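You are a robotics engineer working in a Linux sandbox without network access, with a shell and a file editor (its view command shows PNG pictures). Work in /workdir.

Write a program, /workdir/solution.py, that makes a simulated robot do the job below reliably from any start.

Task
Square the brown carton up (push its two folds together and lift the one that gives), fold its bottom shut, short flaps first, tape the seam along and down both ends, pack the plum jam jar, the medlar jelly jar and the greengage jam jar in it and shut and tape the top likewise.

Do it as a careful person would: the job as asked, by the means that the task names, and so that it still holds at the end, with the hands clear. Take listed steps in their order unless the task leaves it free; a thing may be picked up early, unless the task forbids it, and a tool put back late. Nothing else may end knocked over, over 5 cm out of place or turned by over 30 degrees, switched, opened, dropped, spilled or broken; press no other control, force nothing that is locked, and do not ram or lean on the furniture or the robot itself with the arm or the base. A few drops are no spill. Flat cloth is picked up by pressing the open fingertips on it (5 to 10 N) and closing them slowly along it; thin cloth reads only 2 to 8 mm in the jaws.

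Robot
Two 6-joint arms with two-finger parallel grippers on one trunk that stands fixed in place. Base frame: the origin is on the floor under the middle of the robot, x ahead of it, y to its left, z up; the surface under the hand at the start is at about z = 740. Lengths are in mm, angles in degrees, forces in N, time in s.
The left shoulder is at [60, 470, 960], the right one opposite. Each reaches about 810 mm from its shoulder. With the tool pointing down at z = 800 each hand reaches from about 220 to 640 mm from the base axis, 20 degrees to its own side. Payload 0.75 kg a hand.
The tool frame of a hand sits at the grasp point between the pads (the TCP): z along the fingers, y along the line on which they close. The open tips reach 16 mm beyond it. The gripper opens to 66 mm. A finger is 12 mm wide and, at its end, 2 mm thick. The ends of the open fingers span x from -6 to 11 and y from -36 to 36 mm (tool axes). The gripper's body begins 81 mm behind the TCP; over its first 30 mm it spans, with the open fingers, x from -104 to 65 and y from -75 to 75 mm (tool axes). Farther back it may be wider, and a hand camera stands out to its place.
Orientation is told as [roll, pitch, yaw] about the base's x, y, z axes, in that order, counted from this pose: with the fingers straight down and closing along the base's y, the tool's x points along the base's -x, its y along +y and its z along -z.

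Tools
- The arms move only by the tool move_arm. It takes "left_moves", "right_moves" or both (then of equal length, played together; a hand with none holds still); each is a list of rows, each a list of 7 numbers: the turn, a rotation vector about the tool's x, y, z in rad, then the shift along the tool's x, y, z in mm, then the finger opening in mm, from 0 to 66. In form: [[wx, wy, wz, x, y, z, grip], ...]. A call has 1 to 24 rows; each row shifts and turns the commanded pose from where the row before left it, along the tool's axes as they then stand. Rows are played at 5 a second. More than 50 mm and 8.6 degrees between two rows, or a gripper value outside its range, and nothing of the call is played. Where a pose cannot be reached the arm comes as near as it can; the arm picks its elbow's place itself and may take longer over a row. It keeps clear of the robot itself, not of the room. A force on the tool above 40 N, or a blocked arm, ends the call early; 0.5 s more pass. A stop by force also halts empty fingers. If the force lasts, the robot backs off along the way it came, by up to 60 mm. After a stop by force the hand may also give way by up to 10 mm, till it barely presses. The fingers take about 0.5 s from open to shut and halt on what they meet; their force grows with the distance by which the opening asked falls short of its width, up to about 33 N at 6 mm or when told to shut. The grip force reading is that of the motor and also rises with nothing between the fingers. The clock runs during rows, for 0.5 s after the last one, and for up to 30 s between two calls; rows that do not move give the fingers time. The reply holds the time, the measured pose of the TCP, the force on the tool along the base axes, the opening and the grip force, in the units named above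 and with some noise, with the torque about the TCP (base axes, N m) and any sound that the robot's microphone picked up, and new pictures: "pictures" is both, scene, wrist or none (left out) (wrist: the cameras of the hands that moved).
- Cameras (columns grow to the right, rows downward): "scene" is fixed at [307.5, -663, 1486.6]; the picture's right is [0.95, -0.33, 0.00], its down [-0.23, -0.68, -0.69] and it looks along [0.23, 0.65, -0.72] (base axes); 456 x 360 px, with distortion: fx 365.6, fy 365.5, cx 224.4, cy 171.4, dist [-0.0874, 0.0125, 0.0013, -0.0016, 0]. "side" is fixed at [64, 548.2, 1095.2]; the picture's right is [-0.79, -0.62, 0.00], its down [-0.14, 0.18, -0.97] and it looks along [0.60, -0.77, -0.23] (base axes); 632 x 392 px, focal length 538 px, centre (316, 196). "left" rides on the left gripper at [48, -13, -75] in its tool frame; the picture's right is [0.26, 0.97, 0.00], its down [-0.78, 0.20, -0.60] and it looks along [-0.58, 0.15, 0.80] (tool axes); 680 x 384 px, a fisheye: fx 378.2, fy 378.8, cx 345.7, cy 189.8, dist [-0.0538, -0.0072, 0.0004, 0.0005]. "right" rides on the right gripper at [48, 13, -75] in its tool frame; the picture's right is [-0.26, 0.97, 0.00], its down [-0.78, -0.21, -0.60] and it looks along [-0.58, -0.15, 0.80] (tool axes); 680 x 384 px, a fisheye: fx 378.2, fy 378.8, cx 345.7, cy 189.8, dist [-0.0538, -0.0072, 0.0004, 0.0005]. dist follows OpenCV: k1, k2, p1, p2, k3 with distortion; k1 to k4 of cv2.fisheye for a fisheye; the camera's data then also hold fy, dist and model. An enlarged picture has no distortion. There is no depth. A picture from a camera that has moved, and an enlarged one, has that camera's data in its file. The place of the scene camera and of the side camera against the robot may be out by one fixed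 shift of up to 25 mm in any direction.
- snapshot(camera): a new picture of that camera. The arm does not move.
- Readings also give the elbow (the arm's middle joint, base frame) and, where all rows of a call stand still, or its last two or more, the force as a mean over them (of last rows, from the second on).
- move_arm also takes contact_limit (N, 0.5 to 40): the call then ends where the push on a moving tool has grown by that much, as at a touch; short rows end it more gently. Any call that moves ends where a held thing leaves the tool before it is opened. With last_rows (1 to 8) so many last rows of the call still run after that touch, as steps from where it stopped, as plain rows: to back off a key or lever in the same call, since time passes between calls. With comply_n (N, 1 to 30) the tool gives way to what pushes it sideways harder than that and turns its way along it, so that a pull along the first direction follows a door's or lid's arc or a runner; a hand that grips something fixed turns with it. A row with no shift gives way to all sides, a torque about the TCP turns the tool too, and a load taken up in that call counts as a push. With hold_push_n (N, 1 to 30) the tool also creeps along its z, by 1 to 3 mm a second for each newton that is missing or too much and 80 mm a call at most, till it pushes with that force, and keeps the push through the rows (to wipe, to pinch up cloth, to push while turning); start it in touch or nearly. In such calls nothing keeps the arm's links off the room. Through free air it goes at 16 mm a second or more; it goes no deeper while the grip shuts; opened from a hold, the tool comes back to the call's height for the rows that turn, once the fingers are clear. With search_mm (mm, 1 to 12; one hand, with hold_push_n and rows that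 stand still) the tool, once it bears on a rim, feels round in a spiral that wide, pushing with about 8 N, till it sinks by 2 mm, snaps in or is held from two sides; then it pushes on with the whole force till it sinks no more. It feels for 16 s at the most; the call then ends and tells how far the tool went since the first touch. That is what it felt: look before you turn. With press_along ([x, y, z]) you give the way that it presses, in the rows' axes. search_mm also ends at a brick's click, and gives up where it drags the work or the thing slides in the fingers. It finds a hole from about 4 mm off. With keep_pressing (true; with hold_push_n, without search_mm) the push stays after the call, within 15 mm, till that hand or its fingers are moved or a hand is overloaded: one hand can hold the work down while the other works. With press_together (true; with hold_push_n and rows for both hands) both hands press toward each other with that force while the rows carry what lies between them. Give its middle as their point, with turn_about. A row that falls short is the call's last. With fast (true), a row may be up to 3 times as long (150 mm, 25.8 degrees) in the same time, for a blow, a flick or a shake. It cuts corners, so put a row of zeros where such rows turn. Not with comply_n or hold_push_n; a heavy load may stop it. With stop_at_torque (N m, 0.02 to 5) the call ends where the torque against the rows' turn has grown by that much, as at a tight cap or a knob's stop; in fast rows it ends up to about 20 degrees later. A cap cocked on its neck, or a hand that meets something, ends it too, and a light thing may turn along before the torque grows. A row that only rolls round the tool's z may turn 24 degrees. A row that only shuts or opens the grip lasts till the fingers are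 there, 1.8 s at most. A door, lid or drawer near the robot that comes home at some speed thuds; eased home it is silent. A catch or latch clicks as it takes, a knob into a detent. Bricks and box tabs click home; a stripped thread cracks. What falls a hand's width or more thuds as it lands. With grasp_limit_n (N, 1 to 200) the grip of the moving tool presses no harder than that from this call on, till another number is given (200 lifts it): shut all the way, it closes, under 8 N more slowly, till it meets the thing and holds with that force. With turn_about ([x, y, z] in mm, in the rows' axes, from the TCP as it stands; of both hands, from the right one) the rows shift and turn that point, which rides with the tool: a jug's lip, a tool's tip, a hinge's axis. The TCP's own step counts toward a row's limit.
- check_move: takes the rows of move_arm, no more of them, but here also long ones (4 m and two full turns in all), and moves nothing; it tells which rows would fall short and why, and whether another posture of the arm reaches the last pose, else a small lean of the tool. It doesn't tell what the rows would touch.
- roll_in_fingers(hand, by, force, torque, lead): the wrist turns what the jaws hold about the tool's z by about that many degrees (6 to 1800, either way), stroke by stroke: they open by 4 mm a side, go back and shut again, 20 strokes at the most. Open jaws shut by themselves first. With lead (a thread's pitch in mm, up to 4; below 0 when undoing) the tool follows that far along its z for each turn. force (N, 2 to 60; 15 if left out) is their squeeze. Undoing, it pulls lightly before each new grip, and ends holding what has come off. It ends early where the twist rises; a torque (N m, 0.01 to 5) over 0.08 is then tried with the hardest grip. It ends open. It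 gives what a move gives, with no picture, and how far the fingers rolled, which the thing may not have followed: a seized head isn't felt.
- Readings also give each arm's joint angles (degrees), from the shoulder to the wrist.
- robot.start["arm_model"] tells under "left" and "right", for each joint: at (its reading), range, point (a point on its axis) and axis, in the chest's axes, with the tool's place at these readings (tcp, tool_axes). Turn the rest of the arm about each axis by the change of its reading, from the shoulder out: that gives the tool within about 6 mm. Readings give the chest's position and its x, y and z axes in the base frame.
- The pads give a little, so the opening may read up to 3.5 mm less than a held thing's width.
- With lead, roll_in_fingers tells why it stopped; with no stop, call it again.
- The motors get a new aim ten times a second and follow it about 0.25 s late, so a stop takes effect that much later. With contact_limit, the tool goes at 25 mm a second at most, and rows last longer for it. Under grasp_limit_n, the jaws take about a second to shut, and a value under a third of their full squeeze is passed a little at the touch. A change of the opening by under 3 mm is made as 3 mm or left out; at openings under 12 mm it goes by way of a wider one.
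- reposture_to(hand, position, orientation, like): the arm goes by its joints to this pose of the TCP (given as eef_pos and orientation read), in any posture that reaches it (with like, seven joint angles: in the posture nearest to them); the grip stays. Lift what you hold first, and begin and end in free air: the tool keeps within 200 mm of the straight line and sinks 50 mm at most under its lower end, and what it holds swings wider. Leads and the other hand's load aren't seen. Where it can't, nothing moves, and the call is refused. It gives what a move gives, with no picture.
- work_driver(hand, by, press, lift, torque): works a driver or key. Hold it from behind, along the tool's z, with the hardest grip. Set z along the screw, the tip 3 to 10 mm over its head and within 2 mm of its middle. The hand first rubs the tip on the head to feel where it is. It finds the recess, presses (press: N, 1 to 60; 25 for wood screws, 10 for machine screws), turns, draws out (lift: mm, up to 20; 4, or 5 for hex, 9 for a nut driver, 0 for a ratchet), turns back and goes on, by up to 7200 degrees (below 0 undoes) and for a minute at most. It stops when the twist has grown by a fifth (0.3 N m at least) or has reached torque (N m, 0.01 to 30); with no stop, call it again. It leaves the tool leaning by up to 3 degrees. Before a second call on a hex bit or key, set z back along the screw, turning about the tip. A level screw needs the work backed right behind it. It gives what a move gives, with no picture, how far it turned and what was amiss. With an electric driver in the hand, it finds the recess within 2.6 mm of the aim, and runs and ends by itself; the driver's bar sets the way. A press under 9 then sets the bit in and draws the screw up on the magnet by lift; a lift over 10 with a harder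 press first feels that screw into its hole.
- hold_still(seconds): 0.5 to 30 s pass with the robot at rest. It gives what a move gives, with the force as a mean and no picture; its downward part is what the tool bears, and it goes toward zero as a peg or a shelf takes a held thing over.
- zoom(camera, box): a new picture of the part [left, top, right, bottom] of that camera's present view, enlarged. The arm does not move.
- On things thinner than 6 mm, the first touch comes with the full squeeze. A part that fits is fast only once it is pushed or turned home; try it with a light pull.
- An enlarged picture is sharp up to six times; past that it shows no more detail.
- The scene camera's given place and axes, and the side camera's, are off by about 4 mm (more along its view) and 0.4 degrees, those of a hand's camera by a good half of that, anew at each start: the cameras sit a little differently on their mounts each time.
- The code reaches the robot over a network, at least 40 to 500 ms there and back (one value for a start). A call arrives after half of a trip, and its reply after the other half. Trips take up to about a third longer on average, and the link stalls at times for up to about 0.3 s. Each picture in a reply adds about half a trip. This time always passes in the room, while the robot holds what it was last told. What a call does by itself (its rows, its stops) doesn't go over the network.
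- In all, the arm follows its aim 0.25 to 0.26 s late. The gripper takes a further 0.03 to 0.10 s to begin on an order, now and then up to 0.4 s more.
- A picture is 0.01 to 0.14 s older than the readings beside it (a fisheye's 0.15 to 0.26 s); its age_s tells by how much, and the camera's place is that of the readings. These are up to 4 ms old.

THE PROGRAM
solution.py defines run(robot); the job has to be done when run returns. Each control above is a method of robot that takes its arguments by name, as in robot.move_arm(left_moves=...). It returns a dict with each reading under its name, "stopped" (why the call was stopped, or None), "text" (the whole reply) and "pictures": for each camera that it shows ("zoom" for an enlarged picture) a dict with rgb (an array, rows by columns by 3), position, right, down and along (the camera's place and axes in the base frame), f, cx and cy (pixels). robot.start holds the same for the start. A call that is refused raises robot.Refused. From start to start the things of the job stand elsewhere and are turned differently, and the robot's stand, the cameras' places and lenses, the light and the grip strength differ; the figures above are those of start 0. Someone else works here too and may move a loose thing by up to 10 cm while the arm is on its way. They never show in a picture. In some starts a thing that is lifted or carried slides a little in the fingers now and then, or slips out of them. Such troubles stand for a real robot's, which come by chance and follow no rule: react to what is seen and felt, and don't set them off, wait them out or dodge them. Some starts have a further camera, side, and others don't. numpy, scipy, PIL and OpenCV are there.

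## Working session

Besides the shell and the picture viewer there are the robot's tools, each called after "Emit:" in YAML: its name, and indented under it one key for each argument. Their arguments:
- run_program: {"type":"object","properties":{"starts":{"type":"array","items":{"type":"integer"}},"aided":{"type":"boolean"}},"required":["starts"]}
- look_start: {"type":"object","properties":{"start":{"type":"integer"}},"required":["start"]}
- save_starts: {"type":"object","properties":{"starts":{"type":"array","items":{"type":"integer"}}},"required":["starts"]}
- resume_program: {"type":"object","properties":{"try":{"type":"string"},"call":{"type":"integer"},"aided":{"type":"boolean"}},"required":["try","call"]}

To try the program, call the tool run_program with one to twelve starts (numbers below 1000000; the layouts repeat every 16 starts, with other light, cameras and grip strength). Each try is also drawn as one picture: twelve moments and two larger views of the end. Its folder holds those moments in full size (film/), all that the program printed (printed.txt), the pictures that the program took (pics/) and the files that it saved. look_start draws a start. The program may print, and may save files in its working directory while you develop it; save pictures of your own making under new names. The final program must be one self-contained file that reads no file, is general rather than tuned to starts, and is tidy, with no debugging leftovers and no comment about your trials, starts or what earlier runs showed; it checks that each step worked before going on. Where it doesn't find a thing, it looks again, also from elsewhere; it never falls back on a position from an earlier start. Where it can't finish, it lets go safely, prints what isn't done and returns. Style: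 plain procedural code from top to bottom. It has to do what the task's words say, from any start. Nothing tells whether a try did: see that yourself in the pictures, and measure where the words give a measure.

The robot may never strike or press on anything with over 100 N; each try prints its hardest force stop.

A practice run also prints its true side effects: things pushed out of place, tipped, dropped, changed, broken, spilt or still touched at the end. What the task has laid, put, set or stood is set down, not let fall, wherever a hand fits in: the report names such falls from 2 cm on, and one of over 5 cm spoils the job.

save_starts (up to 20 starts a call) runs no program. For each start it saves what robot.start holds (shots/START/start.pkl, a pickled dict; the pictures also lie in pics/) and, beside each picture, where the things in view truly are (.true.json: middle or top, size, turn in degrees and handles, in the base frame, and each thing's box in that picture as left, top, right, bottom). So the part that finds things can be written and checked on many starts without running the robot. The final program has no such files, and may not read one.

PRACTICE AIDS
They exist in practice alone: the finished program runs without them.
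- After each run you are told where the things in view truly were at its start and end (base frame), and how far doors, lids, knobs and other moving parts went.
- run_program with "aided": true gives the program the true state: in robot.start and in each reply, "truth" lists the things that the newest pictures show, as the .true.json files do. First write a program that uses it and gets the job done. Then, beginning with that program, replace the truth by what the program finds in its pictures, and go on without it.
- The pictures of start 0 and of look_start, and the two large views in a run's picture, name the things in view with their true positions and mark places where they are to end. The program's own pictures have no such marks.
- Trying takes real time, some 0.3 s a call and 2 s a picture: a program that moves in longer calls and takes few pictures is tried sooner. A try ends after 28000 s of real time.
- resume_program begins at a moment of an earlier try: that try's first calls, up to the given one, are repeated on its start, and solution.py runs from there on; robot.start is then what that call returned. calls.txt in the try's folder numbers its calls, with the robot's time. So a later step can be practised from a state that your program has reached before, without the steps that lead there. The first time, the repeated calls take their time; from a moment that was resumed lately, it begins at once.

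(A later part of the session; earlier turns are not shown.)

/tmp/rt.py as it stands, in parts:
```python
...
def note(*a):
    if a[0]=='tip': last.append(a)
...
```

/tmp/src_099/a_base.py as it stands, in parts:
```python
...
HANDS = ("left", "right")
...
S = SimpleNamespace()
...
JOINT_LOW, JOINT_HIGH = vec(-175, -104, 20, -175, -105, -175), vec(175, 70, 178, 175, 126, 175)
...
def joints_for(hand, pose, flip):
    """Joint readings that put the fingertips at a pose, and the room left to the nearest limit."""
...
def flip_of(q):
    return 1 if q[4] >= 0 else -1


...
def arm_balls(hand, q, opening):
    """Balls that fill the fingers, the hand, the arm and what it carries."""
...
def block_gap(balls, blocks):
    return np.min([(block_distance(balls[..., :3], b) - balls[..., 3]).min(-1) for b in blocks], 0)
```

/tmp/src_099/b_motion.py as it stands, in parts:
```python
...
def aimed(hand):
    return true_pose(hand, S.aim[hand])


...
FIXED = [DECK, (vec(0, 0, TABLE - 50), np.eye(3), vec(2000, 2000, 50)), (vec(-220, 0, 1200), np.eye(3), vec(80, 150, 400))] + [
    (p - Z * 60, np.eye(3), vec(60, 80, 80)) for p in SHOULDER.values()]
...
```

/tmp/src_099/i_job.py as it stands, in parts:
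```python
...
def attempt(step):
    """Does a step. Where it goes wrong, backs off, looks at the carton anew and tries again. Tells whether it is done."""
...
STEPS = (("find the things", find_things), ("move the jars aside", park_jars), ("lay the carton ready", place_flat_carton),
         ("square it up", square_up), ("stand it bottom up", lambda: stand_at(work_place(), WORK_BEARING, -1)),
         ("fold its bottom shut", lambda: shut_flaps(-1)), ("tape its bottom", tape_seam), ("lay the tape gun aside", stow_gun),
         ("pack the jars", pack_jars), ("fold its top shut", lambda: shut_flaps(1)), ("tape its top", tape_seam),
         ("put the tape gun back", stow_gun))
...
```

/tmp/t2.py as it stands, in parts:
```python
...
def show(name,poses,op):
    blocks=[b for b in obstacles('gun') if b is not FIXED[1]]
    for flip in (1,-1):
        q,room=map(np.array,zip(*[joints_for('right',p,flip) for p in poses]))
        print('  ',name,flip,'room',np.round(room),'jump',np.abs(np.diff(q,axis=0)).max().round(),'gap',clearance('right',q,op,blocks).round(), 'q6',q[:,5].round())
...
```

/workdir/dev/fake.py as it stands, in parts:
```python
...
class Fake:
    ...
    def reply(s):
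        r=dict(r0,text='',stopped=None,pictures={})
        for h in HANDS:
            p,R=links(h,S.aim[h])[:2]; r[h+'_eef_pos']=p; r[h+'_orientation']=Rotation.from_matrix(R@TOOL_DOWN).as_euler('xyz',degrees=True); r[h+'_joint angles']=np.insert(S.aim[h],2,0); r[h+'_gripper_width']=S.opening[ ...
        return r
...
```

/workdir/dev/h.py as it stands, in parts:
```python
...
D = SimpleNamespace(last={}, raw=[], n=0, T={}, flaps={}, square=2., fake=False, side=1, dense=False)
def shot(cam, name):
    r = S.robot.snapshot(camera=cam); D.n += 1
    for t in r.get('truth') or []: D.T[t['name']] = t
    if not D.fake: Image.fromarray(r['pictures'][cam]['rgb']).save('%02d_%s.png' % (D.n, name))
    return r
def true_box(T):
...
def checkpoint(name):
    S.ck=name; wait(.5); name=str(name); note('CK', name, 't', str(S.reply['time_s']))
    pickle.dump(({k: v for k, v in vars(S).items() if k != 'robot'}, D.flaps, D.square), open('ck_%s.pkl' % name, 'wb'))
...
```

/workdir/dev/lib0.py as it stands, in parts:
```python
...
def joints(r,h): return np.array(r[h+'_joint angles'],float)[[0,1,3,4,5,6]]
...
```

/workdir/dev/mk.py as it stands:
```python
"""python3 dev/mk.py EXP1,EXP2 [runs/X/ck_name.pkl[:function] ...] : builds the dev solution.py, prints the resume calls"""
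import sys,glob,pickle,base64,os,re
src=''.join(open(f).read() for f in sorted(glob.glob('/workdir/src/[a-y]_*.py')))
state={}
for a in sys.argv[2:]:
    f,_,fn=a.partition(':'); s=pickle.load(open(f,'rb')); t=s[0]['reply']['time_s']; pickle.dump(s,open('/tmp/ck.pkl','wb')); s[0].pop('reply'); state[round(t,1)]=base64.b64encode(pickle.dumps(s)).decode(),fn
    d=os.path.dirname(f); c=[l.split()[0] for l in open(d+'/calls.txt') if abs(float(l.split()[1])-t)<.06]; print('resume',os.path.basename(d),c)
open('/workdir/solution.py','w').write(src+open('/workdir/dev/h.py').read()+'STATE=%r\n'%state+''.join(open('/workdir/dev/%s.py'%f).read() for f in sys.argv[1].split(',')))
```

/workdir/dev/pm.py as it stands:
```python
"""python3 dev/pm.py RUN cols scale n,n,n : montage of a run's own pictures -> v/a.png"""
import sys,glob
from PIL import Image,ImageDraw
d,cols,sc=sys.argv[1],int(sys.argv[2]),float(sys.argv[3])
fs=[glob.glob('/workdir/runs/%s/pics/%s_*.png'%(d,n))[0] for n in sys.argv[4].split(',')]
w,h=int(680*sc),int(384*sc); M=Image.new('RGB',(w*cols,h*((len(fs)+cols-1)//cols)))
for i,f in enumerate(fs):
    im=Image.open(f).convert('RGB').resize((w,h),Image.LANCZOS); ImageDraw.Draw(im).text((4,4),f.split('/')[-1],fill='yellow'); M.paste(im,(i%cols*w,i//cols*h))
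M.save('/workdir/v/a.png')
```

View /workdir/v/a.png

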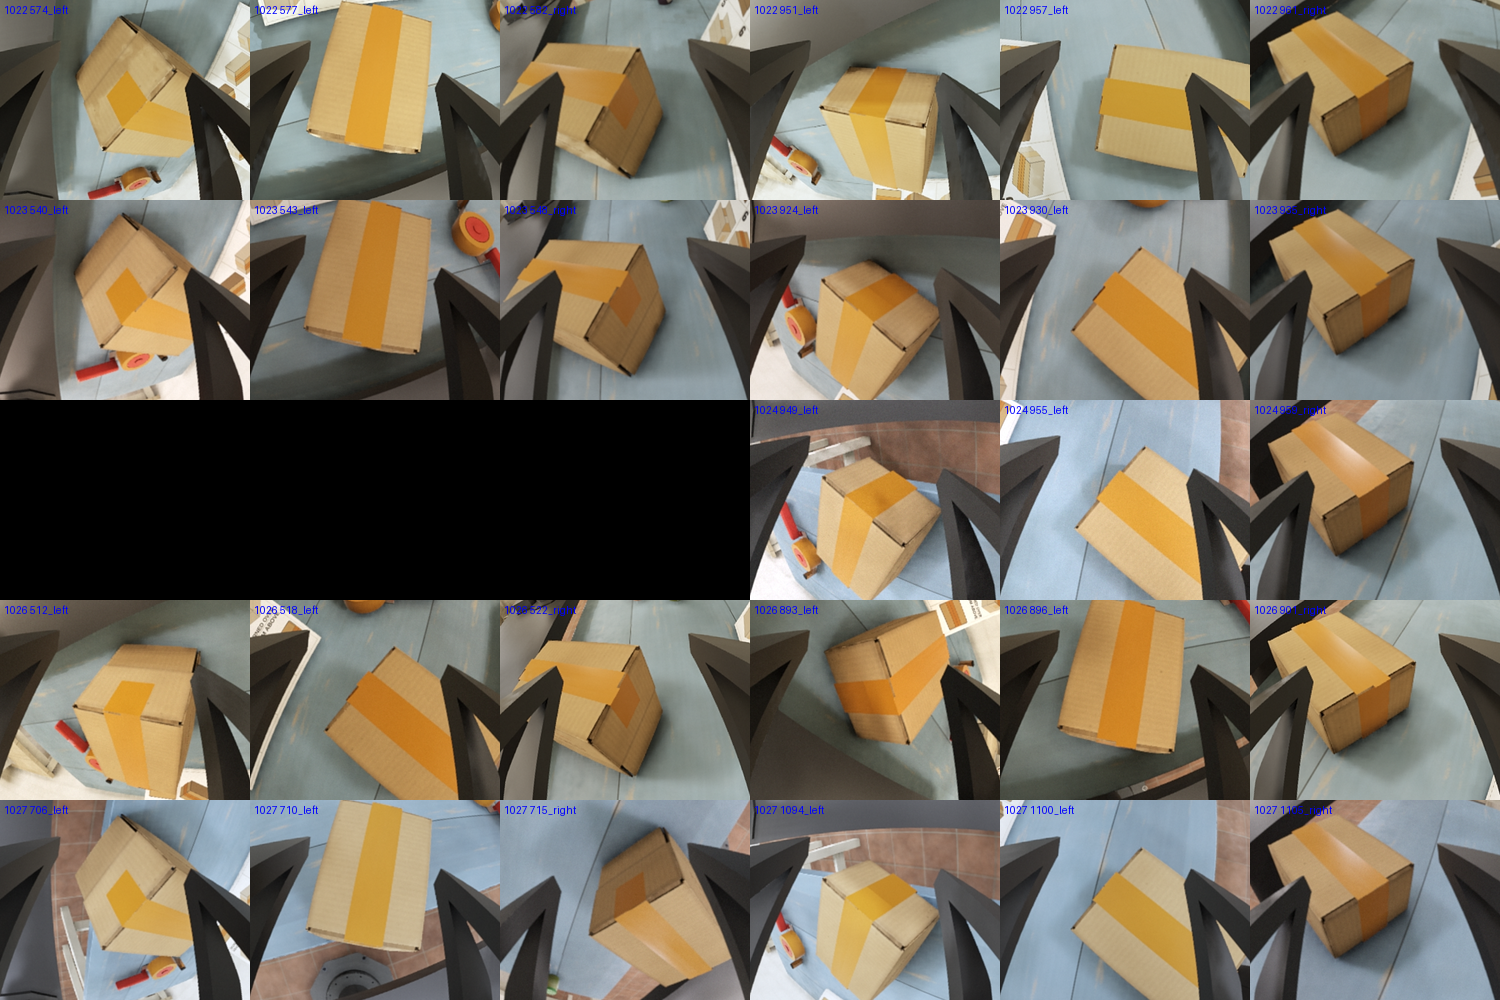

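View /workdir/runs/099_start1025/film.png

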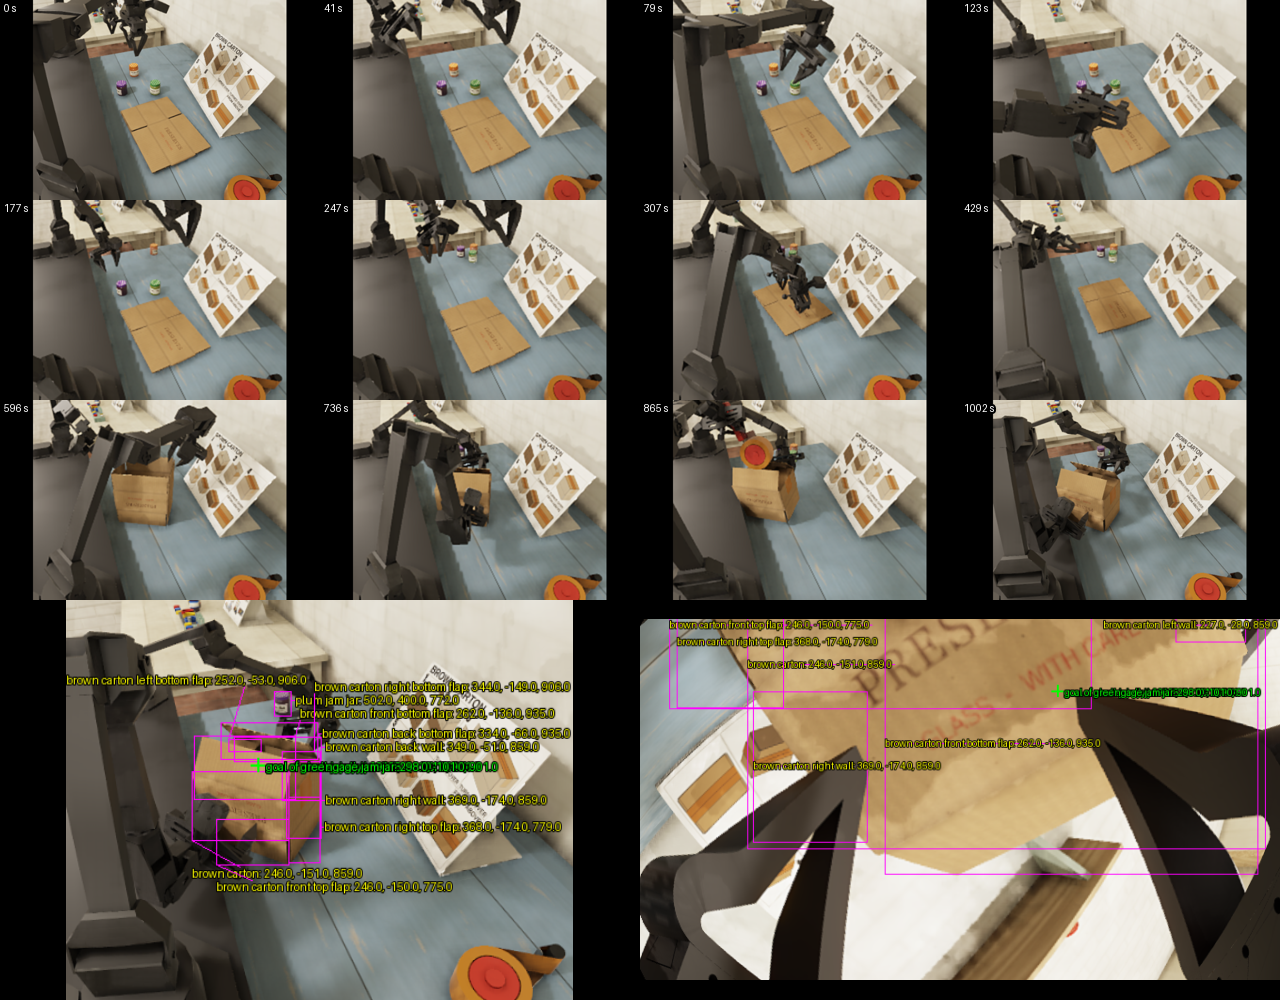

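```bash
cd /workdir; ls runs/099_start1025/pics | grep png | sort -n | sed -n '/^4[0-9][0-9]_\|^5[0-9][0-9]_\|^6[0-9][0-9]_/p' | tr '\n' ' '; echo; sed -n '395,545p' runs/099_start1025/calls.txt | awk '{printf "%s:%s:%s ", $1,$2,substr($4,1,4)}'; echo; ls runs/099_start1025/film; ls runs/099_start1024/pics | grep png | sort -n | sed -n '/^5[7-9][0-9]_/p' | tr '\n' ' '
```

```text
418_right.png 439_left.png 441_right.png 445_right.png 451_left.png 453_right.png 479_left.png 481_right.png 484_right.png 494_right.png 498_right.png 501_left.png 521_right.png 525_right.png 538_right.png 541_right.png 545_right.png 552_right.png 559_right.png 588_left.png 590_right.png 593_right.png 
395:700.0:hold 396:700.2:snap 397:705.8:move 398:707.0:move 399:708.3:repo 400:713.3:move 401:714.6:hold 402:714.9:snap 403:716.4:hold 404:716.6:snap 405:718.1:move 406:719.3:move 407:720.5:move 408:721.6:move 409:723.6:move 410:724.7:move 411:725.7:move 412:726.8:move 413:727.9:move 414:728.9:move 415:729.9:move 416:730.8:move 417:731.9:move 418:732.9:move 419:733.8:move 420:734.8:move 421:735.8:move 422:736.8:move 423:739.5:move 424:744.4:move 425:748.8:move 426:750.0:repo 427:753.2:move 428:754.5:hold 429:754.8:snap 430:756.3:hold 431:756.6:snap 432:762.1:move 433:763.4:hold 434:763.7:snap 435:765.1:move 436:767.1:move 437:768.4:move 438:770.6:move 439:774.0:move 440:777.2:move 441:778.3:move 442:779.6:hold 443:780.0:snap 444:784.9:move 445:789.5:move 446:790.8:hold 447:791.0:snap 448:794.3:move 449:795.6:hold 450:795.9:snap 451:797.4:move 452:798.5:move 453:799.7:move 454:800.9:move 455:804.3:move 456:805.5:move 457:806.6:move 458:807.9:move 459:811.1:move 460:812.2:move 461:813.5:move 462:815.9:move 463:817.1:move 464:818.2:move 465:820.0:move 466:821.8:move 467:824.8:move 468:826.1:hold 469:826.4:snap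 470:827.6:move 471:829.0:move 472:830.2:hold 473:830.5:snap 474:836.1:move 475:839.5:move 476:844.3:move 477:845.8:repo 478:849.1:move 479:850.5:move 480:852.7:move 481:856.5:move 482:860.4:move 483:864.6:move 484:865.9:hold 485:866.2:snap 486:870.8:move 487:872.1:hold 488:872.4:snap 489:876.8:move 490:880.4:move 491:881.7:hold 492:882.0:snap 493:883.6:move 494:884.8:move 495:885.9:move 496:889.9:move 497:892.9:move 498:894.2:hold 499:894.4:snap 500:896.4:move 501:897.6:move 502:898.9:move 503:903.2:move 504:906.6:move 505:907.9:hold 506:908.2:snap 507:910.4:move 508:911.6:move 509:912.7:move 510:917.4:move 511:919.5:move 512:920.9:move 513:923.8:move 514:926.4:move 515:929.6:move 516:931.0:repo 517:936.4:move 518:937.4:move 519:942.5:move 520:947.5:move 521:948.6:move 522:949.8:move 523:951.0:move 524:953.2:move 525:956.8:move 526:959.0:move 527:961.2:move 528:963.0:move 529:967.7:move 530:971.0:move 531:974.7:move 532:976.0:hold 533:976.3:snap 534:977.8:hold 535:978.1:snap 536:982.0:move 537:983.3:hold 538:983.6:snap 539:987.6:move 540:991.3:move 541:994.8:move 542:996.2:repo 543:1000.4:move 544:1001.4:repo 545:1002.4:move 
00_0s.png
01_41s.png
02_79s.png
03_123s.png
04_177s.png
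05_247s.png
06_307s.png
07_429s.png
08_596s.png
09_736s.png
10_865s.png
11_1002s.png
574_left.png 576_right.png 581_left.png 584_left.png 587_left.png 591_right.png 594_right.png 
```

```bash
cd /workdir; cat src/e_box.py
```

```text
# ---------------------------------------------------------------- the standing carton

WORK_BEARING, PACK_BEARING, PACK_PLACE = -27, 0, vec(370, 50, 0)
HALF_HEIGHT = 48 + CARD / 2


def work_place():
    """Where both arms reach the carton well, and the tape gun stays clear of the leaflet."""
    return vec(np.clip(S.back - 160, 342, 360), -108, 0)


def seam():
    """The level direction of the seam, away from the robot, and the direction to its left."""
    along = unit(level(S.box.axes[:, 0]))
    along = along * np.sign(along @ heading(WORK_BEARING))
    return along, np.cross(Z, along)


def upper_flap(side):
    return max(WALLS, key=lambda wall: wall_frame(S.box, wall)[2] @ side), upper_end(S.box)


def crease(side):
    return hinge(S.box, *upper_flap(side))


def flap_angle(side):
    return S.box.flaps.get(upper_flap(side), 0)


def set_flaps(angle, *sides):
    S.box.flaps.update({upper_flap(side): angle for side in sides})
    put_carton(S.box)


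def lead_by_flap(place, bearing):
    """Takes the open carton by an upright long flap and leads it to a place."""
    box, (along, left) = S.box, seam()
    spot = on_flap(crease(-left), flap_angle(-left), 48, -CARD / 2)
    swing, start = wrap(bearing - azimuth(along)), level(box.middle)

    def pose(axes, share, height):
        W = turn(Z * swing * share)
        return start + (place - start) * share + W @ (spot - start) + Z * height, W @ axes

    choices = [tool_axes(-Z, camera) for camera in (along, -along)]
    number, q = posture("right", [[pose(axes, 0, 60)] + [pose(axes, t, 0) for t in (0, .5, 1)] for axes in choices], 36, but=["carton"])
    axes = choices[number]
    travel("right", q, 36)
    recheck("right")
    go("right", pose(axes, 0, 30))
    settle("right")
    go("right", pose(axes, 0, 0), speed=10)
    take_hold("right", "carton")
    go("right", *[pose(axes, t, 5) for t in np.linspace(0, 1, 7)], speed=10, spin=3)
    settle("right")
    go("right", pose(axes, 1, 0))
    let_go("right", 36)
    go("right", pose(axes, 1, 60))
    put_carton(carton(place + Z * box.middle[2], turn(Z * swing) @ box.axes, box.square, box.flaps))
    survey()


def carry_box(place, bearing, overturn=False):
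    """Takes the carton between both hands' fingertips and slides it to a place, or turns it over on the way."""
    box, (along, left) = S.box, seam()
    swing, first = wrap(bearing - azimuth(along)), 0 if overturn else 180
    start, landed = box.middle + along * 20 - Z * 16 * cos(first), place + Z * (TABLE + HALF_HEIGHT if overturn else box.middle[2])
    end = landed + Z * 16 - heading(bearing) * 20 * cos(first)

    def pose(hand, middle, roll, yaw, slant, lean, gap=0):
        W, lean = turn(Z * yaw), lean * cos(roll)
        out, up = W @ left * SIDE[hand], W @ turn(left * (roll + slant)) @ Z
        return middle + out * (WIDTH / 2 + CARD + 1 + gap), tool_axes(-out * cos(lean) - up * sin(lean), up)

    def way(sense):
        steps = [(start + (end - start) * t, sense * (first + (180 - first) * t), swing * t) for t in np.linspace(0, 1, 13)]
        return steps[:1] + [(level(p) + Z * 912, *angles) for p, *angles in steps] + [(end + Z * 8, *steps[-1][1:])] if overturn else steps

    def plan(sense, lean):
        return {h: posture(h, [[pose(h, *step, slant, lean) for step in way(sense)] for slant in slants], but=["carton"], other=NOWHERE)
                for h in HANDS}

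    slants, choices = (0, 18, -18), ((1, 10), (-1, 10), (1, 18), (-1, 18)) if overturn else ((1, 10), (1, 25), (1, 40))
    (sense, lean), chosen = first_that_works(lambda choice: plan(*choice), choices)
    steps = way(sense)

    def both(step, gap=0, force=0):
        return {h: (pose(h, *step, slants[chosen[h][0]], lean, gap), 66, -turn(Z * step[2]) @ left * SIDE[h] * force) for h in HANDS}

    for hand in HANDS:
        travel(hand, joints_for(hand, both(steps[0], 30)[hand][0], flip_of(chosen[hand][1]))[0], 66)
    recheck(*HANDS)
    carried_box = carton(landed, turn(Z * swing) @ turn(left * (180 - first)) @ box.axes, box.square, box.flaps)
    S.maybe = [carried_box]
    glide(both(steps[0], 6))
    settle(*HANDS)
    glide(both(steps[0], 0, 1), both(steps[0], 0, 10), speed=3)
    for step in steps[1:]:
        glide(both(step, 0, 10), speed=10, spin=4)
        for hand in HANDS:
            correct(hand, 2, .6)
    last = steps[-1][1:]
    glide(both((end - Z * 2, *last), 0, 10), speed=3)
    truth("carried")  #D
    slacken(*HANDS)
    glide(both((end, *last)), both((end + Z * 5, *last), 30), speed=6)
    put_carton(carried_box)
    S.maybe = [box]
    survey()


def stand_at(place, bearing, end):
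    """Sees to it that the carton stands at a place with its top (end 1) or its bottom (end -1) up."""
    for k in range(6):
        tube = max(S.box.flaps.values(), default=0) < 35
        if not standing(S.box) and tube:
            square_up()
            upend()
        elif not standing(S.box):
            break
        elif upper_end(S.box) != end:
            try:
                carry_box(place, bearing, True)
            except Unreachable:
                carry_box(work_place(), WORK_BEARING / 2)
        elif max(norm(level(S.box.middle - place)), 2 * abs(wrap(bearing - azimuth(seam()[0])))) < 15 - 3 * min(S.tries, 2) + 2 * k:
            return
        else:
            (lead_by_flap if tube else carry_box)(place, bearing)
    raise Trouble("the carton does not stand as it should")
```

```bash
cd /workdir; python3 dev/pm.py 099_start1025 4 .55 445,451,453,479,481,484,494,498,501,521,525,538,541,545,552,559,588,590,593; cp v/a.png v/b.png; python3 dev/pm.py 099_start1024 4 .55 581,584,587,591
```

```text
(no output)
```

View /workdir/v/b.png

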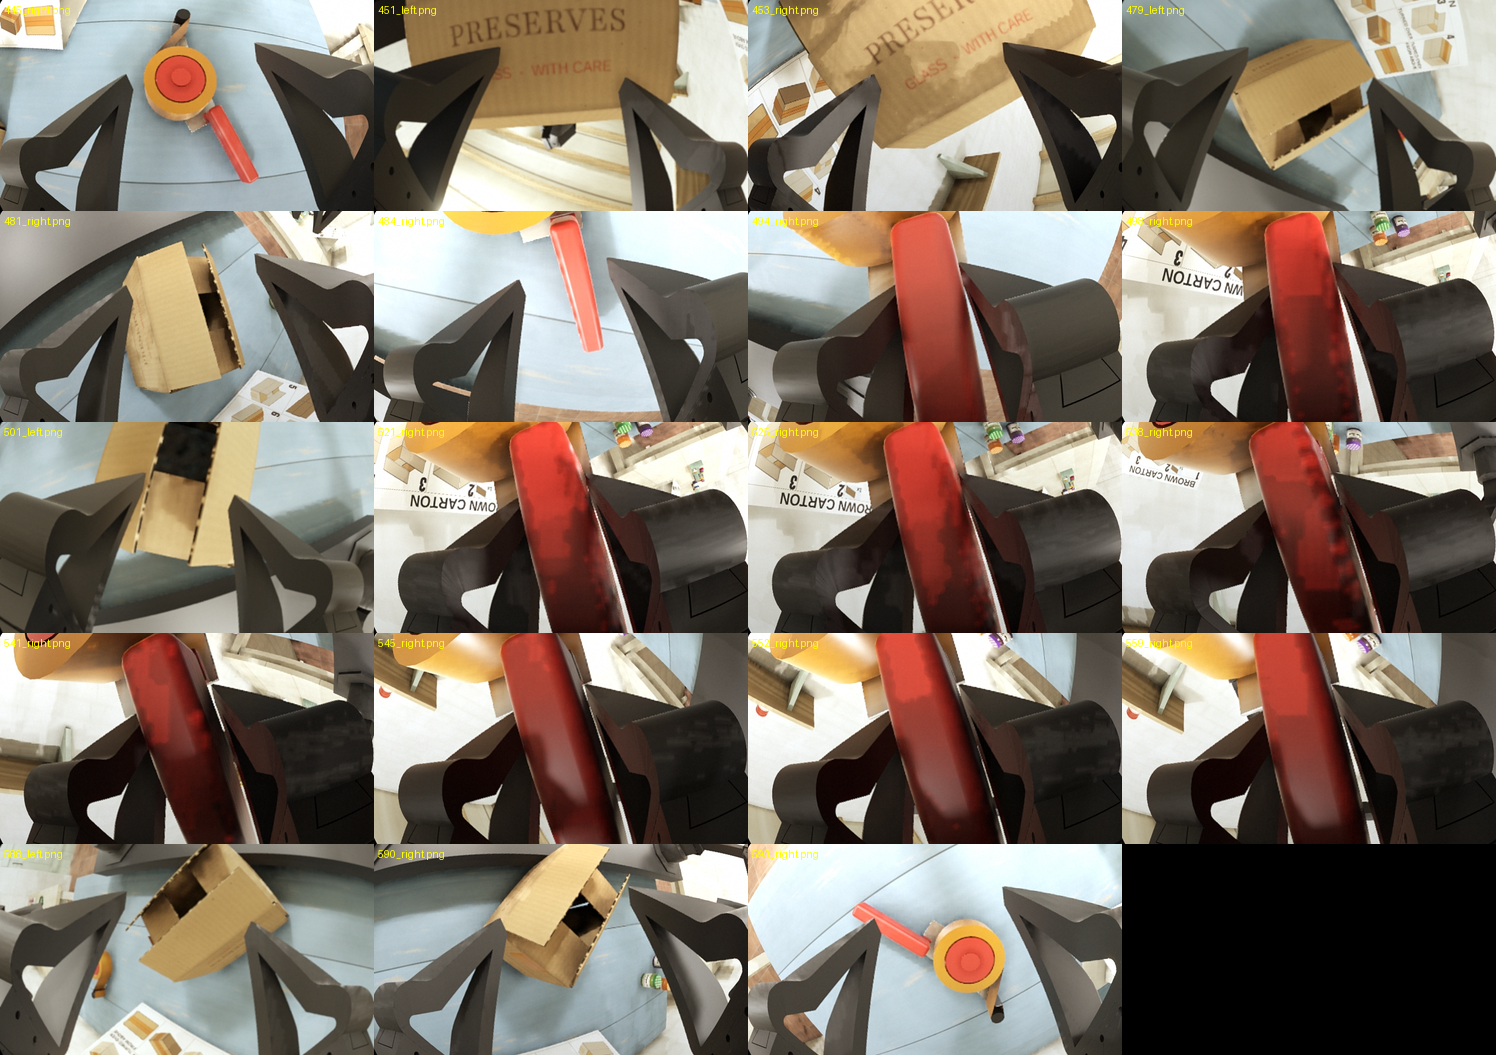

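View /workdir/v/a.png

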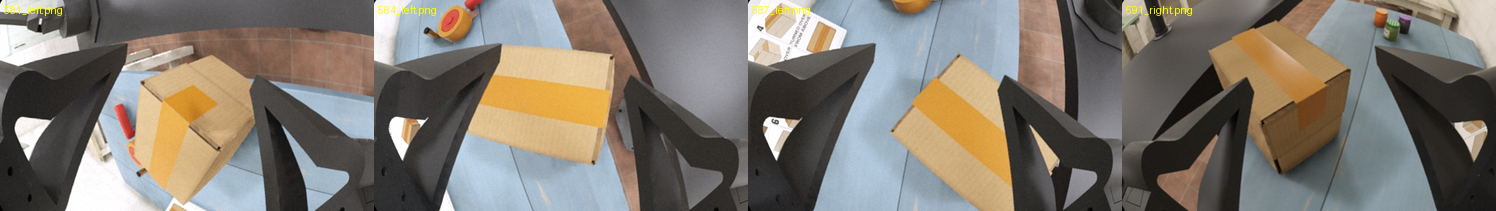

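```bash
cd /workdir; python3 dev/tc.py 099 1028,1029,1030,1031,1020,1010; cat > dev/x38.py <<'E'
def experiment():
    for k,(w,step) in enumerate(STEPS[:7]):
        if not attempt(step): break
        checkpoint(k+1)
E
python3 dev/mk.py yt,x38; grep -n "^WIDTH\|^LENGTH\|FLAP =\|FLAP," src/c_vision.py | head -3; sed -n '/^def joints_for/,/^def /p' src/a_base.py; grep -h "^survey.*[fb]b:[3-5][0-9] .*\|^survey.*[fb]t:[3-5][0-9]" runs/08[23]*/log.txt runs/07[48]*/log.txt | grep -o "[fb][bt]:[3-5][0-9]" | cut -d: -f2 | sort -n | uniq -c | tr '\n' ' '
```

```text
1028 68 [('600', 2, True)]
1028 0 [('844', 0, False), ('1007', 1, True)]
1029 68 [('584', 1, True)]
1029 0 [('226', 0, False), ('240', 0, False), ('953', 2, True)]
1030 68 [('023', 0, False), ('515', 2, True)]
1030 0 [('212', 0, False), ('902', 2, True)]
1031 68 [('602', 1, True)]
1031 0 [('991', 2, True)]
1020 68 [('568', 2, True)]
1020 0 [('1003', 2, True)]
1010 68 [('513', 2, True)]
1010 0 [('901', 2, True)]
4:LENGTH, WIDTH, CARD, FLAP = 200.0, 140.0, 3.5, 70.0
def joints_for(hand, pose, flip):
    """Joint readings that put the fingertips at a pose, and the room left to the nearest limit."""
    errors = S.errors[hand]
    W = turn(errors[1, 3:]).T
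    tcp = SHOULDER[hand] + W @ (pose[0] - pose[1] @ TCP_TO_TIP - errors[1, :3] - SHOULDER[hand])
    q, short = ideal_joints(hand, tcp, W @ pose[1], flip)
    q = q - errors[0]
    return q, min((q - JOINT_LOW).min(), (JOINT_HIGH - q).min(), flip * q[4] - 3) - abs(short)


def flip_of(q):
      1 39       2 41       1 43       1 45       4 46      11 47      27 48      19 49      19 50      12 51      26 52      33 53       1 54 
```

View /workdir/v/a.png

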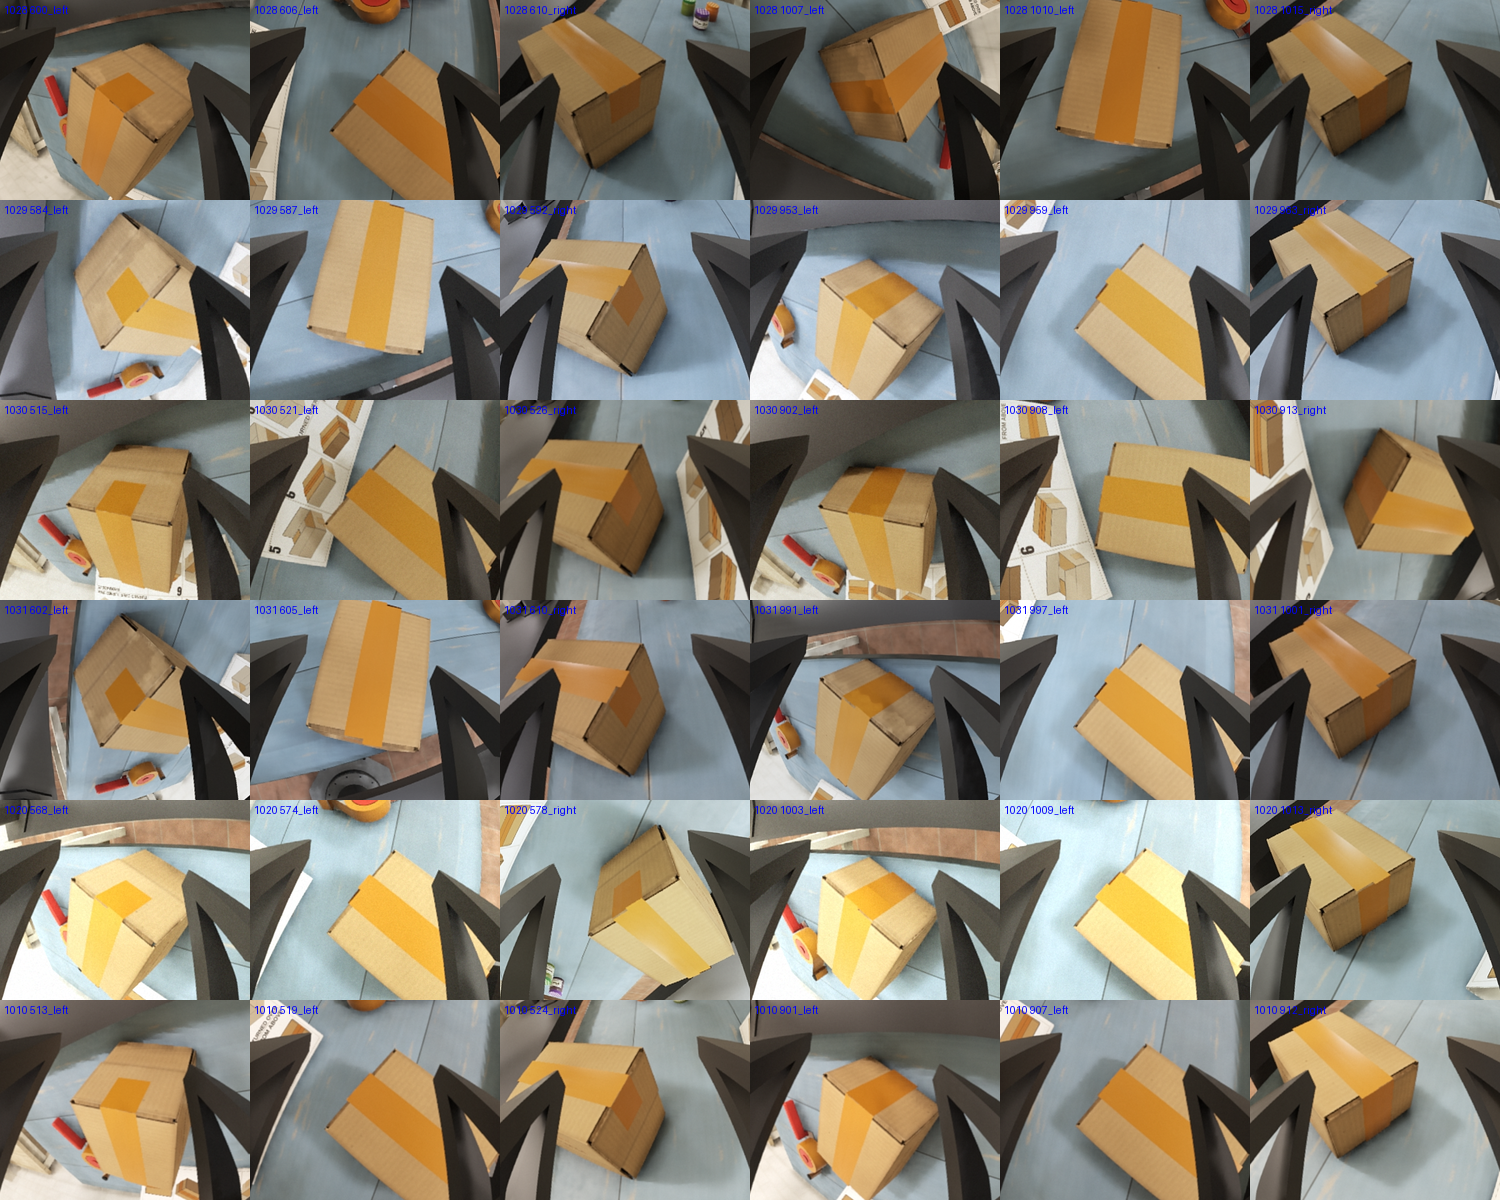

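Emit:
run_program:
  starts: [1025]
  aided: true

```text
start 1025: the simulator could not run this start; take another
```

```bash
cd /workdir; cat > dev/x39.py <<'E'
def experiment():
    for h in HANDS: note(h,S.joints[h],joints_for(h,aimed(h),flip_of(S.aim[h])),aimed(h)[0],S.reply[h+'_ft_force'],block_gap(arm_balls(h,S.aim[h],66),FIXED))
    note(S.robot.start['text'][:700]); note(JOINT_LOW,JOINT_HIGH)
    D.T={}; shot('scene','a'); shot('right','a'); note(*show(true_box(D.T)))
E
python3 dev/mk.py yt,x39; ls runs | tail -3
```

```text
099_start1029
099_start1030
099_start1031
```

Emit:
resume_program:
  try: "099_start1025"
  call: 545
  aided: true

```text
start 1025: the program ran to its end; ended at 1003 s after 2 calls; force stops 0; side effects: none; picture: runs/101_start1025/film.png
truly, at the start (base frame, mm): brown carton middle [379.0, -160.0, 742.0], turned -85.0 degrees; plum jam jar middle [295.0, 57.0, 772.0], turned -99.0 degrees; brown carton inside top [337.0, -163.0, 813.0], turned -85.0 degrees; medlar jelly jar middle [396.0, 198.0, 772.0], turned 4.0 degrees; greengage jam jar middle [448.0, 3.0, 772.0], turned -42.0 degrees; brown carton left bottom flap middle [297.0, -137.0, 748.0], turned to 0.0 degrees (shut 90.0, open 0.0); brown carton front bottom flap middle [295.0, -167.0, 742.0], turned to 0.0 degrees (shut 90.0, open 0.0); brown carton left wall middle [376.0, -130.0, 748.0], turned to 2.0 degrees (shut 90.0, open 0.0); brown carton back bottom flap middle [307.0, -306.0, 751.0], turned to 0.0 degrees (shut 90.0, open 0.0); brown carton left top flap middle [456.0, -123.0, 748.0], turned to 0.0 degrees (shut 90.0, open 0.0); brown carton back wall middle [391.0, -299.0, 751.0], turned to 178.0 degrees (shut 90.0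, open 0.0); brown carton front top flap middle [463.0, -153.0, 742.0], turned to 0.0 degrees (shut 90.0, open 0.0); brown carton right bottom flap middle [314.0, -336.0, 744.0], turned to -0.0 degrees (shut 90.0, open 0.0); brown carton right wall middle [393.0, -330.0, 744.0], turned to 2.0 degrees (shut 90.0, open 0.0); brown carton back top flap middle [474.0, -292.0, 751.0], turned to 0.0 degrees (shut 90.0, open 0.0); brown carton right top flap middle [473.0, -323.0, 744.0], turned to -0.0 degrees (shut 90.0, open 0.0)
truly, at the end (base frame, mm): brown carton middle [246.0, -151.0, 859.0], turned -46.0 degrees; plum jam jar middle [502.0, 400.0, 772.0], turned -54.0 degrees; brown carton inside top [298.0, -101.0, 901.0], turned -46.0 degrees; medlar jelly jar middle [591.0, 401.0, 772.0], turned 33.0 degrees; greengage jam jar middle [549.0, 311.0, 772.0], turned -13.0 degrees; brown carton back wall middle [349.0, -51.0, 859.0], turned to 90.1 degrees (shut 90.0, open 0.0); brown carton back bottom flap middle [334.0, -66.0, 935.0], turned to 38.2 degrees (shut 90.0, open 0.0); brown carton front bottom flap middle [262.0, -136.0, 935.0], turned to 38.0 degrees (shut 90.0, open 0.0); brown carton back top flap middle [349.0, -52.0, 775.0], turned to 1.4 degrees (shut 90.0, open 0.0); brown carton front top flap middle [246.0, -150.0, 775.0], turned to 1.0 degrees (shut 90.0, open 0.0); brown carton right bottom flap middle [344.0, -149.0, 906.0], turned to 85.4 degrees (shut 90.0, open 0.0); brown carton right wall middle [369.0, -174.0, 859.0], turned to 89.9 degrees (shut 90.0, open 0.0); brown carton left bottom flap middle [252.0, -53.0, 906.0], turned to 85.4 degrees (shut 90.0, open 0.0); brown carton left wall middle [227.0, -28.0, 859.0], turned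 to 89.9 degrees (shut 90.0, open 0.0); brown carton right top flap middle [368.0, -174.0, 779.0], turned to 0.1 degrees (shut 90.0, open 0.0); brown carton left top flap middle [227.0, -28.0, 779.0], turned to -0.0 degrees (shut 90.0, open 0.0)
truly, parts that move: brown carton left bottom flap turns from 90 (shut) to 0 (open) degrees: 0 at the start, -4.4 to 118.6 on the way, 85.4 at the end; brown carton front bottom flap turns from 90 (shut) to 0 (open) degrees: 0 at the start, -1.4 to 90.3 on the way, 38 at the end; brown carton left wall turns from 90 (shut) to 0 (open) degrees: 2 at the start, 2 to 135 on the way, 89.9 at the end; brown carton back bottom flap turns from 90 (shut) to 0 (open) degrees: 0 at the start, -1.9 to 90.3 on the way, 38.2 at the end; brown carton left top flap turns from 90 (shut) to 0 (open) degrees: 0 at the start, 0 to 0 on the way, -0 at the end; brown carton back wall turns from 90 (shut) to 0 (open) degrees: 178 at the start, 45 to 178 on the way, 90.1 at the end; brown carton front top flap turns from 90 (shut) to 0 (open) degrees: 0 at the start, -5 to 8.4 on the way, 1 at the end; brown carton right bottom flap turns from 90 (shut) to 0 (open) degrees: -0 at the start, -0 to 105.5 on the way, 85.4 at the end
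```

```bash
cd /workdir; d=$(ls -d runs/1* | tail -1); echo $d; cut -c1-400 $d/log.txt
```

```text
runs/101_start1025
left (36 70 37 83 93 -125) ((36 70 37 83 93 -125) 0.23) (399 -38 896) (-2.8 2 1.5) 43
right (75 24 165 30 -88 23) ((75 24 165 30 -88 23) 12.6) (246 -199 873) (0.5 -0.7 1.9) -1.4
time_s: 1002.4
left_eef_pos: [408.5, -25.0, 900.0]
left_orientation: [72.3, -71.5, 156.2]
left_ft_force: [-2.8, 2.0, 1.5]
left_wrist_torque: [0.04, -0.02, -0.09]
left_gripper_width: 65.8
left_grip_force: 0.1
left_joint angles: [35.8, 69.8, 0.0, 37.3, 83.2, 92.9, -125.2]
left_elbow: [305.1, 293.0, 1008.0]
right_eef_pos: [235.5, -210.0, 878.9]
right_orientation: [61.2, -68.8, -18.8]
right_ft_force: [0.5, -0.7, 1.9]
right_wrist_torque: [0.09, -0.06, 0.02]
right_gripper_width: 65.8
right_grip_force: 0.1
right_joint angles: [74.5, 23.9, 0.0, 165.3, 30.0, -87.9, 23.4]
right_elbow: [106.9, -300.0, 1209.8]
right hand out of reach, approached as far as the arm can: row 1 (row 1: the arm would meet th
(-175 -104 20 -175 -105 -175) (175 70 178 175 126 175)
C (298 -101 859) yaw -46 up (-0 -0 -57) sq 90 bb:38 fb:38 rb:85 lb:85
```

```bash
cd /workdir; python3 dev/mk.py yt,x38; head -3 runs/099_start1025/calls.txt
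```

```text
1 0.9 s reposture_to
2 2.9 s move_arm
3 4.2 s hold_still
```

Emit:
resume_program:
  try: "099_start1025"
  call: 1
  aided: true

```text
start 1025: the program ran to its end; ended at 942 s after 533 calls; force stops 0; side effects: none; picture: runs/102_start1025/film.png
truly, at the start (base frame, mm): brown carton middle [379.0, -160.0, 742.0], turned -85.0 degrees; plum jam jar middle [295.0, 57.0, 772.0], turned -99.0 degrees; brown carton inside top [337.0, -163.0, 813.0], turned -85.0 degrees; medlar jelly jar middle [396.0, 198.0, 772.0], turned 4.0 degrees; greengage jam jar middle [448.0, 3.0, 772.0], turned -42.0 degrees; brown carton left bottom flap middle [297.0, -137.0, 748.0], turned to 0.0 degrees (shut 90.0, open 0.0); brown carton front bottom flap middle [295.0, -167.0, 742.0], turned to 0.0 degrees (shut 90.0, open 0.0); brown carton left wall middle [376.0, -130.0, 748.0], turned to 2.0 degrees (shut 90.0, open 0.0); brown carton back bottom flap middle [307.0, -306.0, 751.0], turned to 0.0 degrees (shut 90.0, open 0.0); brown carton left top flap middle [456.0, -123.0, 748.0], turned to 0.0 degrees (shut 90.0, open 0.0); brown carton back wall middle [391.0, -299.0, 751.0], turned to 178.0 degrees (shut 90.0, open 0.0); brown carton front top flap middle [463.0, -153.0, 742.0], turned to 0.0 degrees (shut 90.0, open 0.0); brown carton right bottom flap middle [314.0, -336.0, 744.0], turned to -0.0 degrees (shut 90.0, open 0.0); brown carton right wall middle [393.0, -330.0, 744.0], turned to 2.0 degrees (shut 90.0, open 0.0); brown carton back top flap middle [474.0, -292.0, 751.0], turned to 0.0 degrees (shut 90.0, open 0.0); brown carton right top flap middle [473.0, -323.0, 744.0], turned to -0.0 degrees (shut 90.0,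 open 0.0)
truly, at the end (base frame, mm): brown carton middle [325.0, -187.0, 859.0], turned -26.0 degrees; plum jam jar middle [502.0, 399.0, 772.0], turned -54.0 degrees; brown carton inside top [357.0, -122.0, 901.0], turned -26.0 degrees; medlar jelly jar middle [594.0, 399.0, 772.0], turned 34.0 degrees; greengage jam jar middle [548.0, 310.0, 772.0], turned -12.0 degrees; brown carton right bottom flap middle [413.0, -151.0, 903.0], turned to 90.0 degrees (shut 90.0, open 0.0); brown carton right wall middle [446.0, -166.0, 859.0], turned to 91.9 degrees (shut 90.0, open 0.0); brown carton front bottom flap middle [341.0, -155.0, 907.0], turned to 90.2 degrees (shut 90.0, open 0.0); brown carton back bottom flap middle [368.0, -88.0, 907.0], turned to 90.3 degrees (shut 90.0, open 0.0); brown carton right top flap middle [446.0, -166.0, 779.0], turned to 0.3 degrees (shut 90.0, open 0.0); brown carton back wall middle [384.0, -56.0, 859.0], turned to 88.1 degrees (shut 90.0, open 0.0); brown carton left bottom flap middle [295.0, -91.0, 903.0], turned to 90.0 degrees (shut 90.0, open 0.0); leaflet middle [701.0, -163.0, 873.0], turned -98.0 degrees; brown carton front top flap middle [326.0, -186.0, 775.0], turned to 1.4 degrees (shut 90.0, open 0.0); brown carton left wall middle [263.0, -77.0, 859.0], turned to 91.9 degrees (shut 90.0, open 0.0); brown carton back top flap middle [383.0, -56.0, 775.0], turned to 1.1 degrees (shut 90.0, open 0.0)
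truly, parts that move: brown carton left bottom flap turns from 90 (shut) to 0 (open) degrees: 0 at the start, -3.4 to 104.4 on the way, 90 at the end; brown carton front bottom flap turns from 90 (shut) to 0 (open) degrees: 0 at the start, -0.5 to 90.3 on the way, 90.2 at the end; brown carton left wall turns from 90 (shut) to 0 (open) degrees: 2 at the start, 2 to 135 on the way, 91.9 at the end; brown carton back bottom flap turns from 90 (shut) to 0 (open) degrees: 0 at the start, -0.9 to 90.3 on the way, 90.3 at the end; brown carton left top flap turns from 90 (shut) to 0 (open) degrees: 0 at the start, 0 to 0 on the way, -0 at the end; brown carton back wall turns from 90 (shut) to 0 (open) degrees: 178 at the start, 45 to 178 on the way, 88.1 at the end; brown carton front top flap turns from 90 (shut) to 0 (open) degrees: 0 at the start, -0.6 to 8.6 on the way, 1.4 at the end; brown carton right bottom flap turns from 90 (shut) to 0 (open) degrees: -0 at the start, -0 to 103.6 on the way, 90 at the end
```

```bash
cd /workdir; d=$(ls -d runs/1* | tail -1); echo $d; sed -n '/^CK 5/,$p' $d/log.txt | cut -c1-200 | grep -v "lag\|seat\|^gun\|score" | head -50
```

```text
runs/102_start1025
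CK 5 t 589.0
recheck fold_short_flaps 0.98 2.8
short held C (360 -110 859) yaw -26 up (0 0 -57) sq 87 lb:104 rb:103 L (-1 -0 0) (1 -1 5) 0 R (-1 1 0) (-7 -2 2) 0
wedged C (361 -118 859) yaw -26 up (0 0 -57) sq 92 lb:96 rb:86 L (-2 -2 -8) (1 -6 -1) 0 R (3 -2 -0) (3 2 4) 46
follow 1 (-4.4 -1.8 -0.04) (-0.18 0.38 -0.46)
  is C (361 -118 859) yaw -26 up (-0 0 -57) sq 92 lb:96 rb:86
left long C (355 -120 859) yaw -25 up (-0 -0 -57) sq 93 lb:98 bb:90 rb:90 L (-3 -1 -1) (4 2 6) 66 R (-3 -4 -3) (-2 -2 2) 47
follow 0.83 (-13.8 -11 2.1) (0.07 -0.25 0)
  is C (341 -127 859) yaw -26 up (-0 -0 -57) sq 93 lb:90 bb:90 rb:90
right long C (352 -123 859) yaw -26 up (0 0 -57) sq 93 lb:90 fb:90 bb:89 ft:5 rb:90 L (-8 -4 -1) (8 2 7) 66 R (-4 3 -0) (-2 1 6) 0
survey 0.98 C (356 -119 859) yaw -26 up (-0 -0 -57) sq 92 fb:49 bb:53 lb:87 rb:89
  is C (355 -120 859) yaw -26 up (-0 -0 -57) sq 92 lb:89 fb:49 bb:52 rb:88
CK 6 t 707.5
hold tape gun 22 (-3.3 0.6 -1.3)
recheck hold_long_flaps 0.94 4.9
held C (351 -127 859) yaw -26 up (0 0 -57) sq 92 lb:90 fb:90 bb:90 ft:8 rb:90 bt:-4 L (-2 -0 2) (-4 10 15) 24 R (-2 1 3) (-3 -0 -4) 22
survey 0.99 C (355 -120 858) yaw -25 up (0 0 -57) sq 92 fb:90 bb:90 lb:90 rb:90
  is C (354 -121 859) yaw -26 up (0 0 -57) sq 92 lb:90 fb:90 bb:90 rb:90
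tape (87 86 87 88 90 97 98 98)
tape (77 78 76 72 72 70 71 72 75 77 0 0 -0)
tape (-0 -0 -0 -0 -0 0 0 0 74 76 75 75 76)
tape (30 29 28 29 27 27 28 27)
CK 7 t 941.8
```

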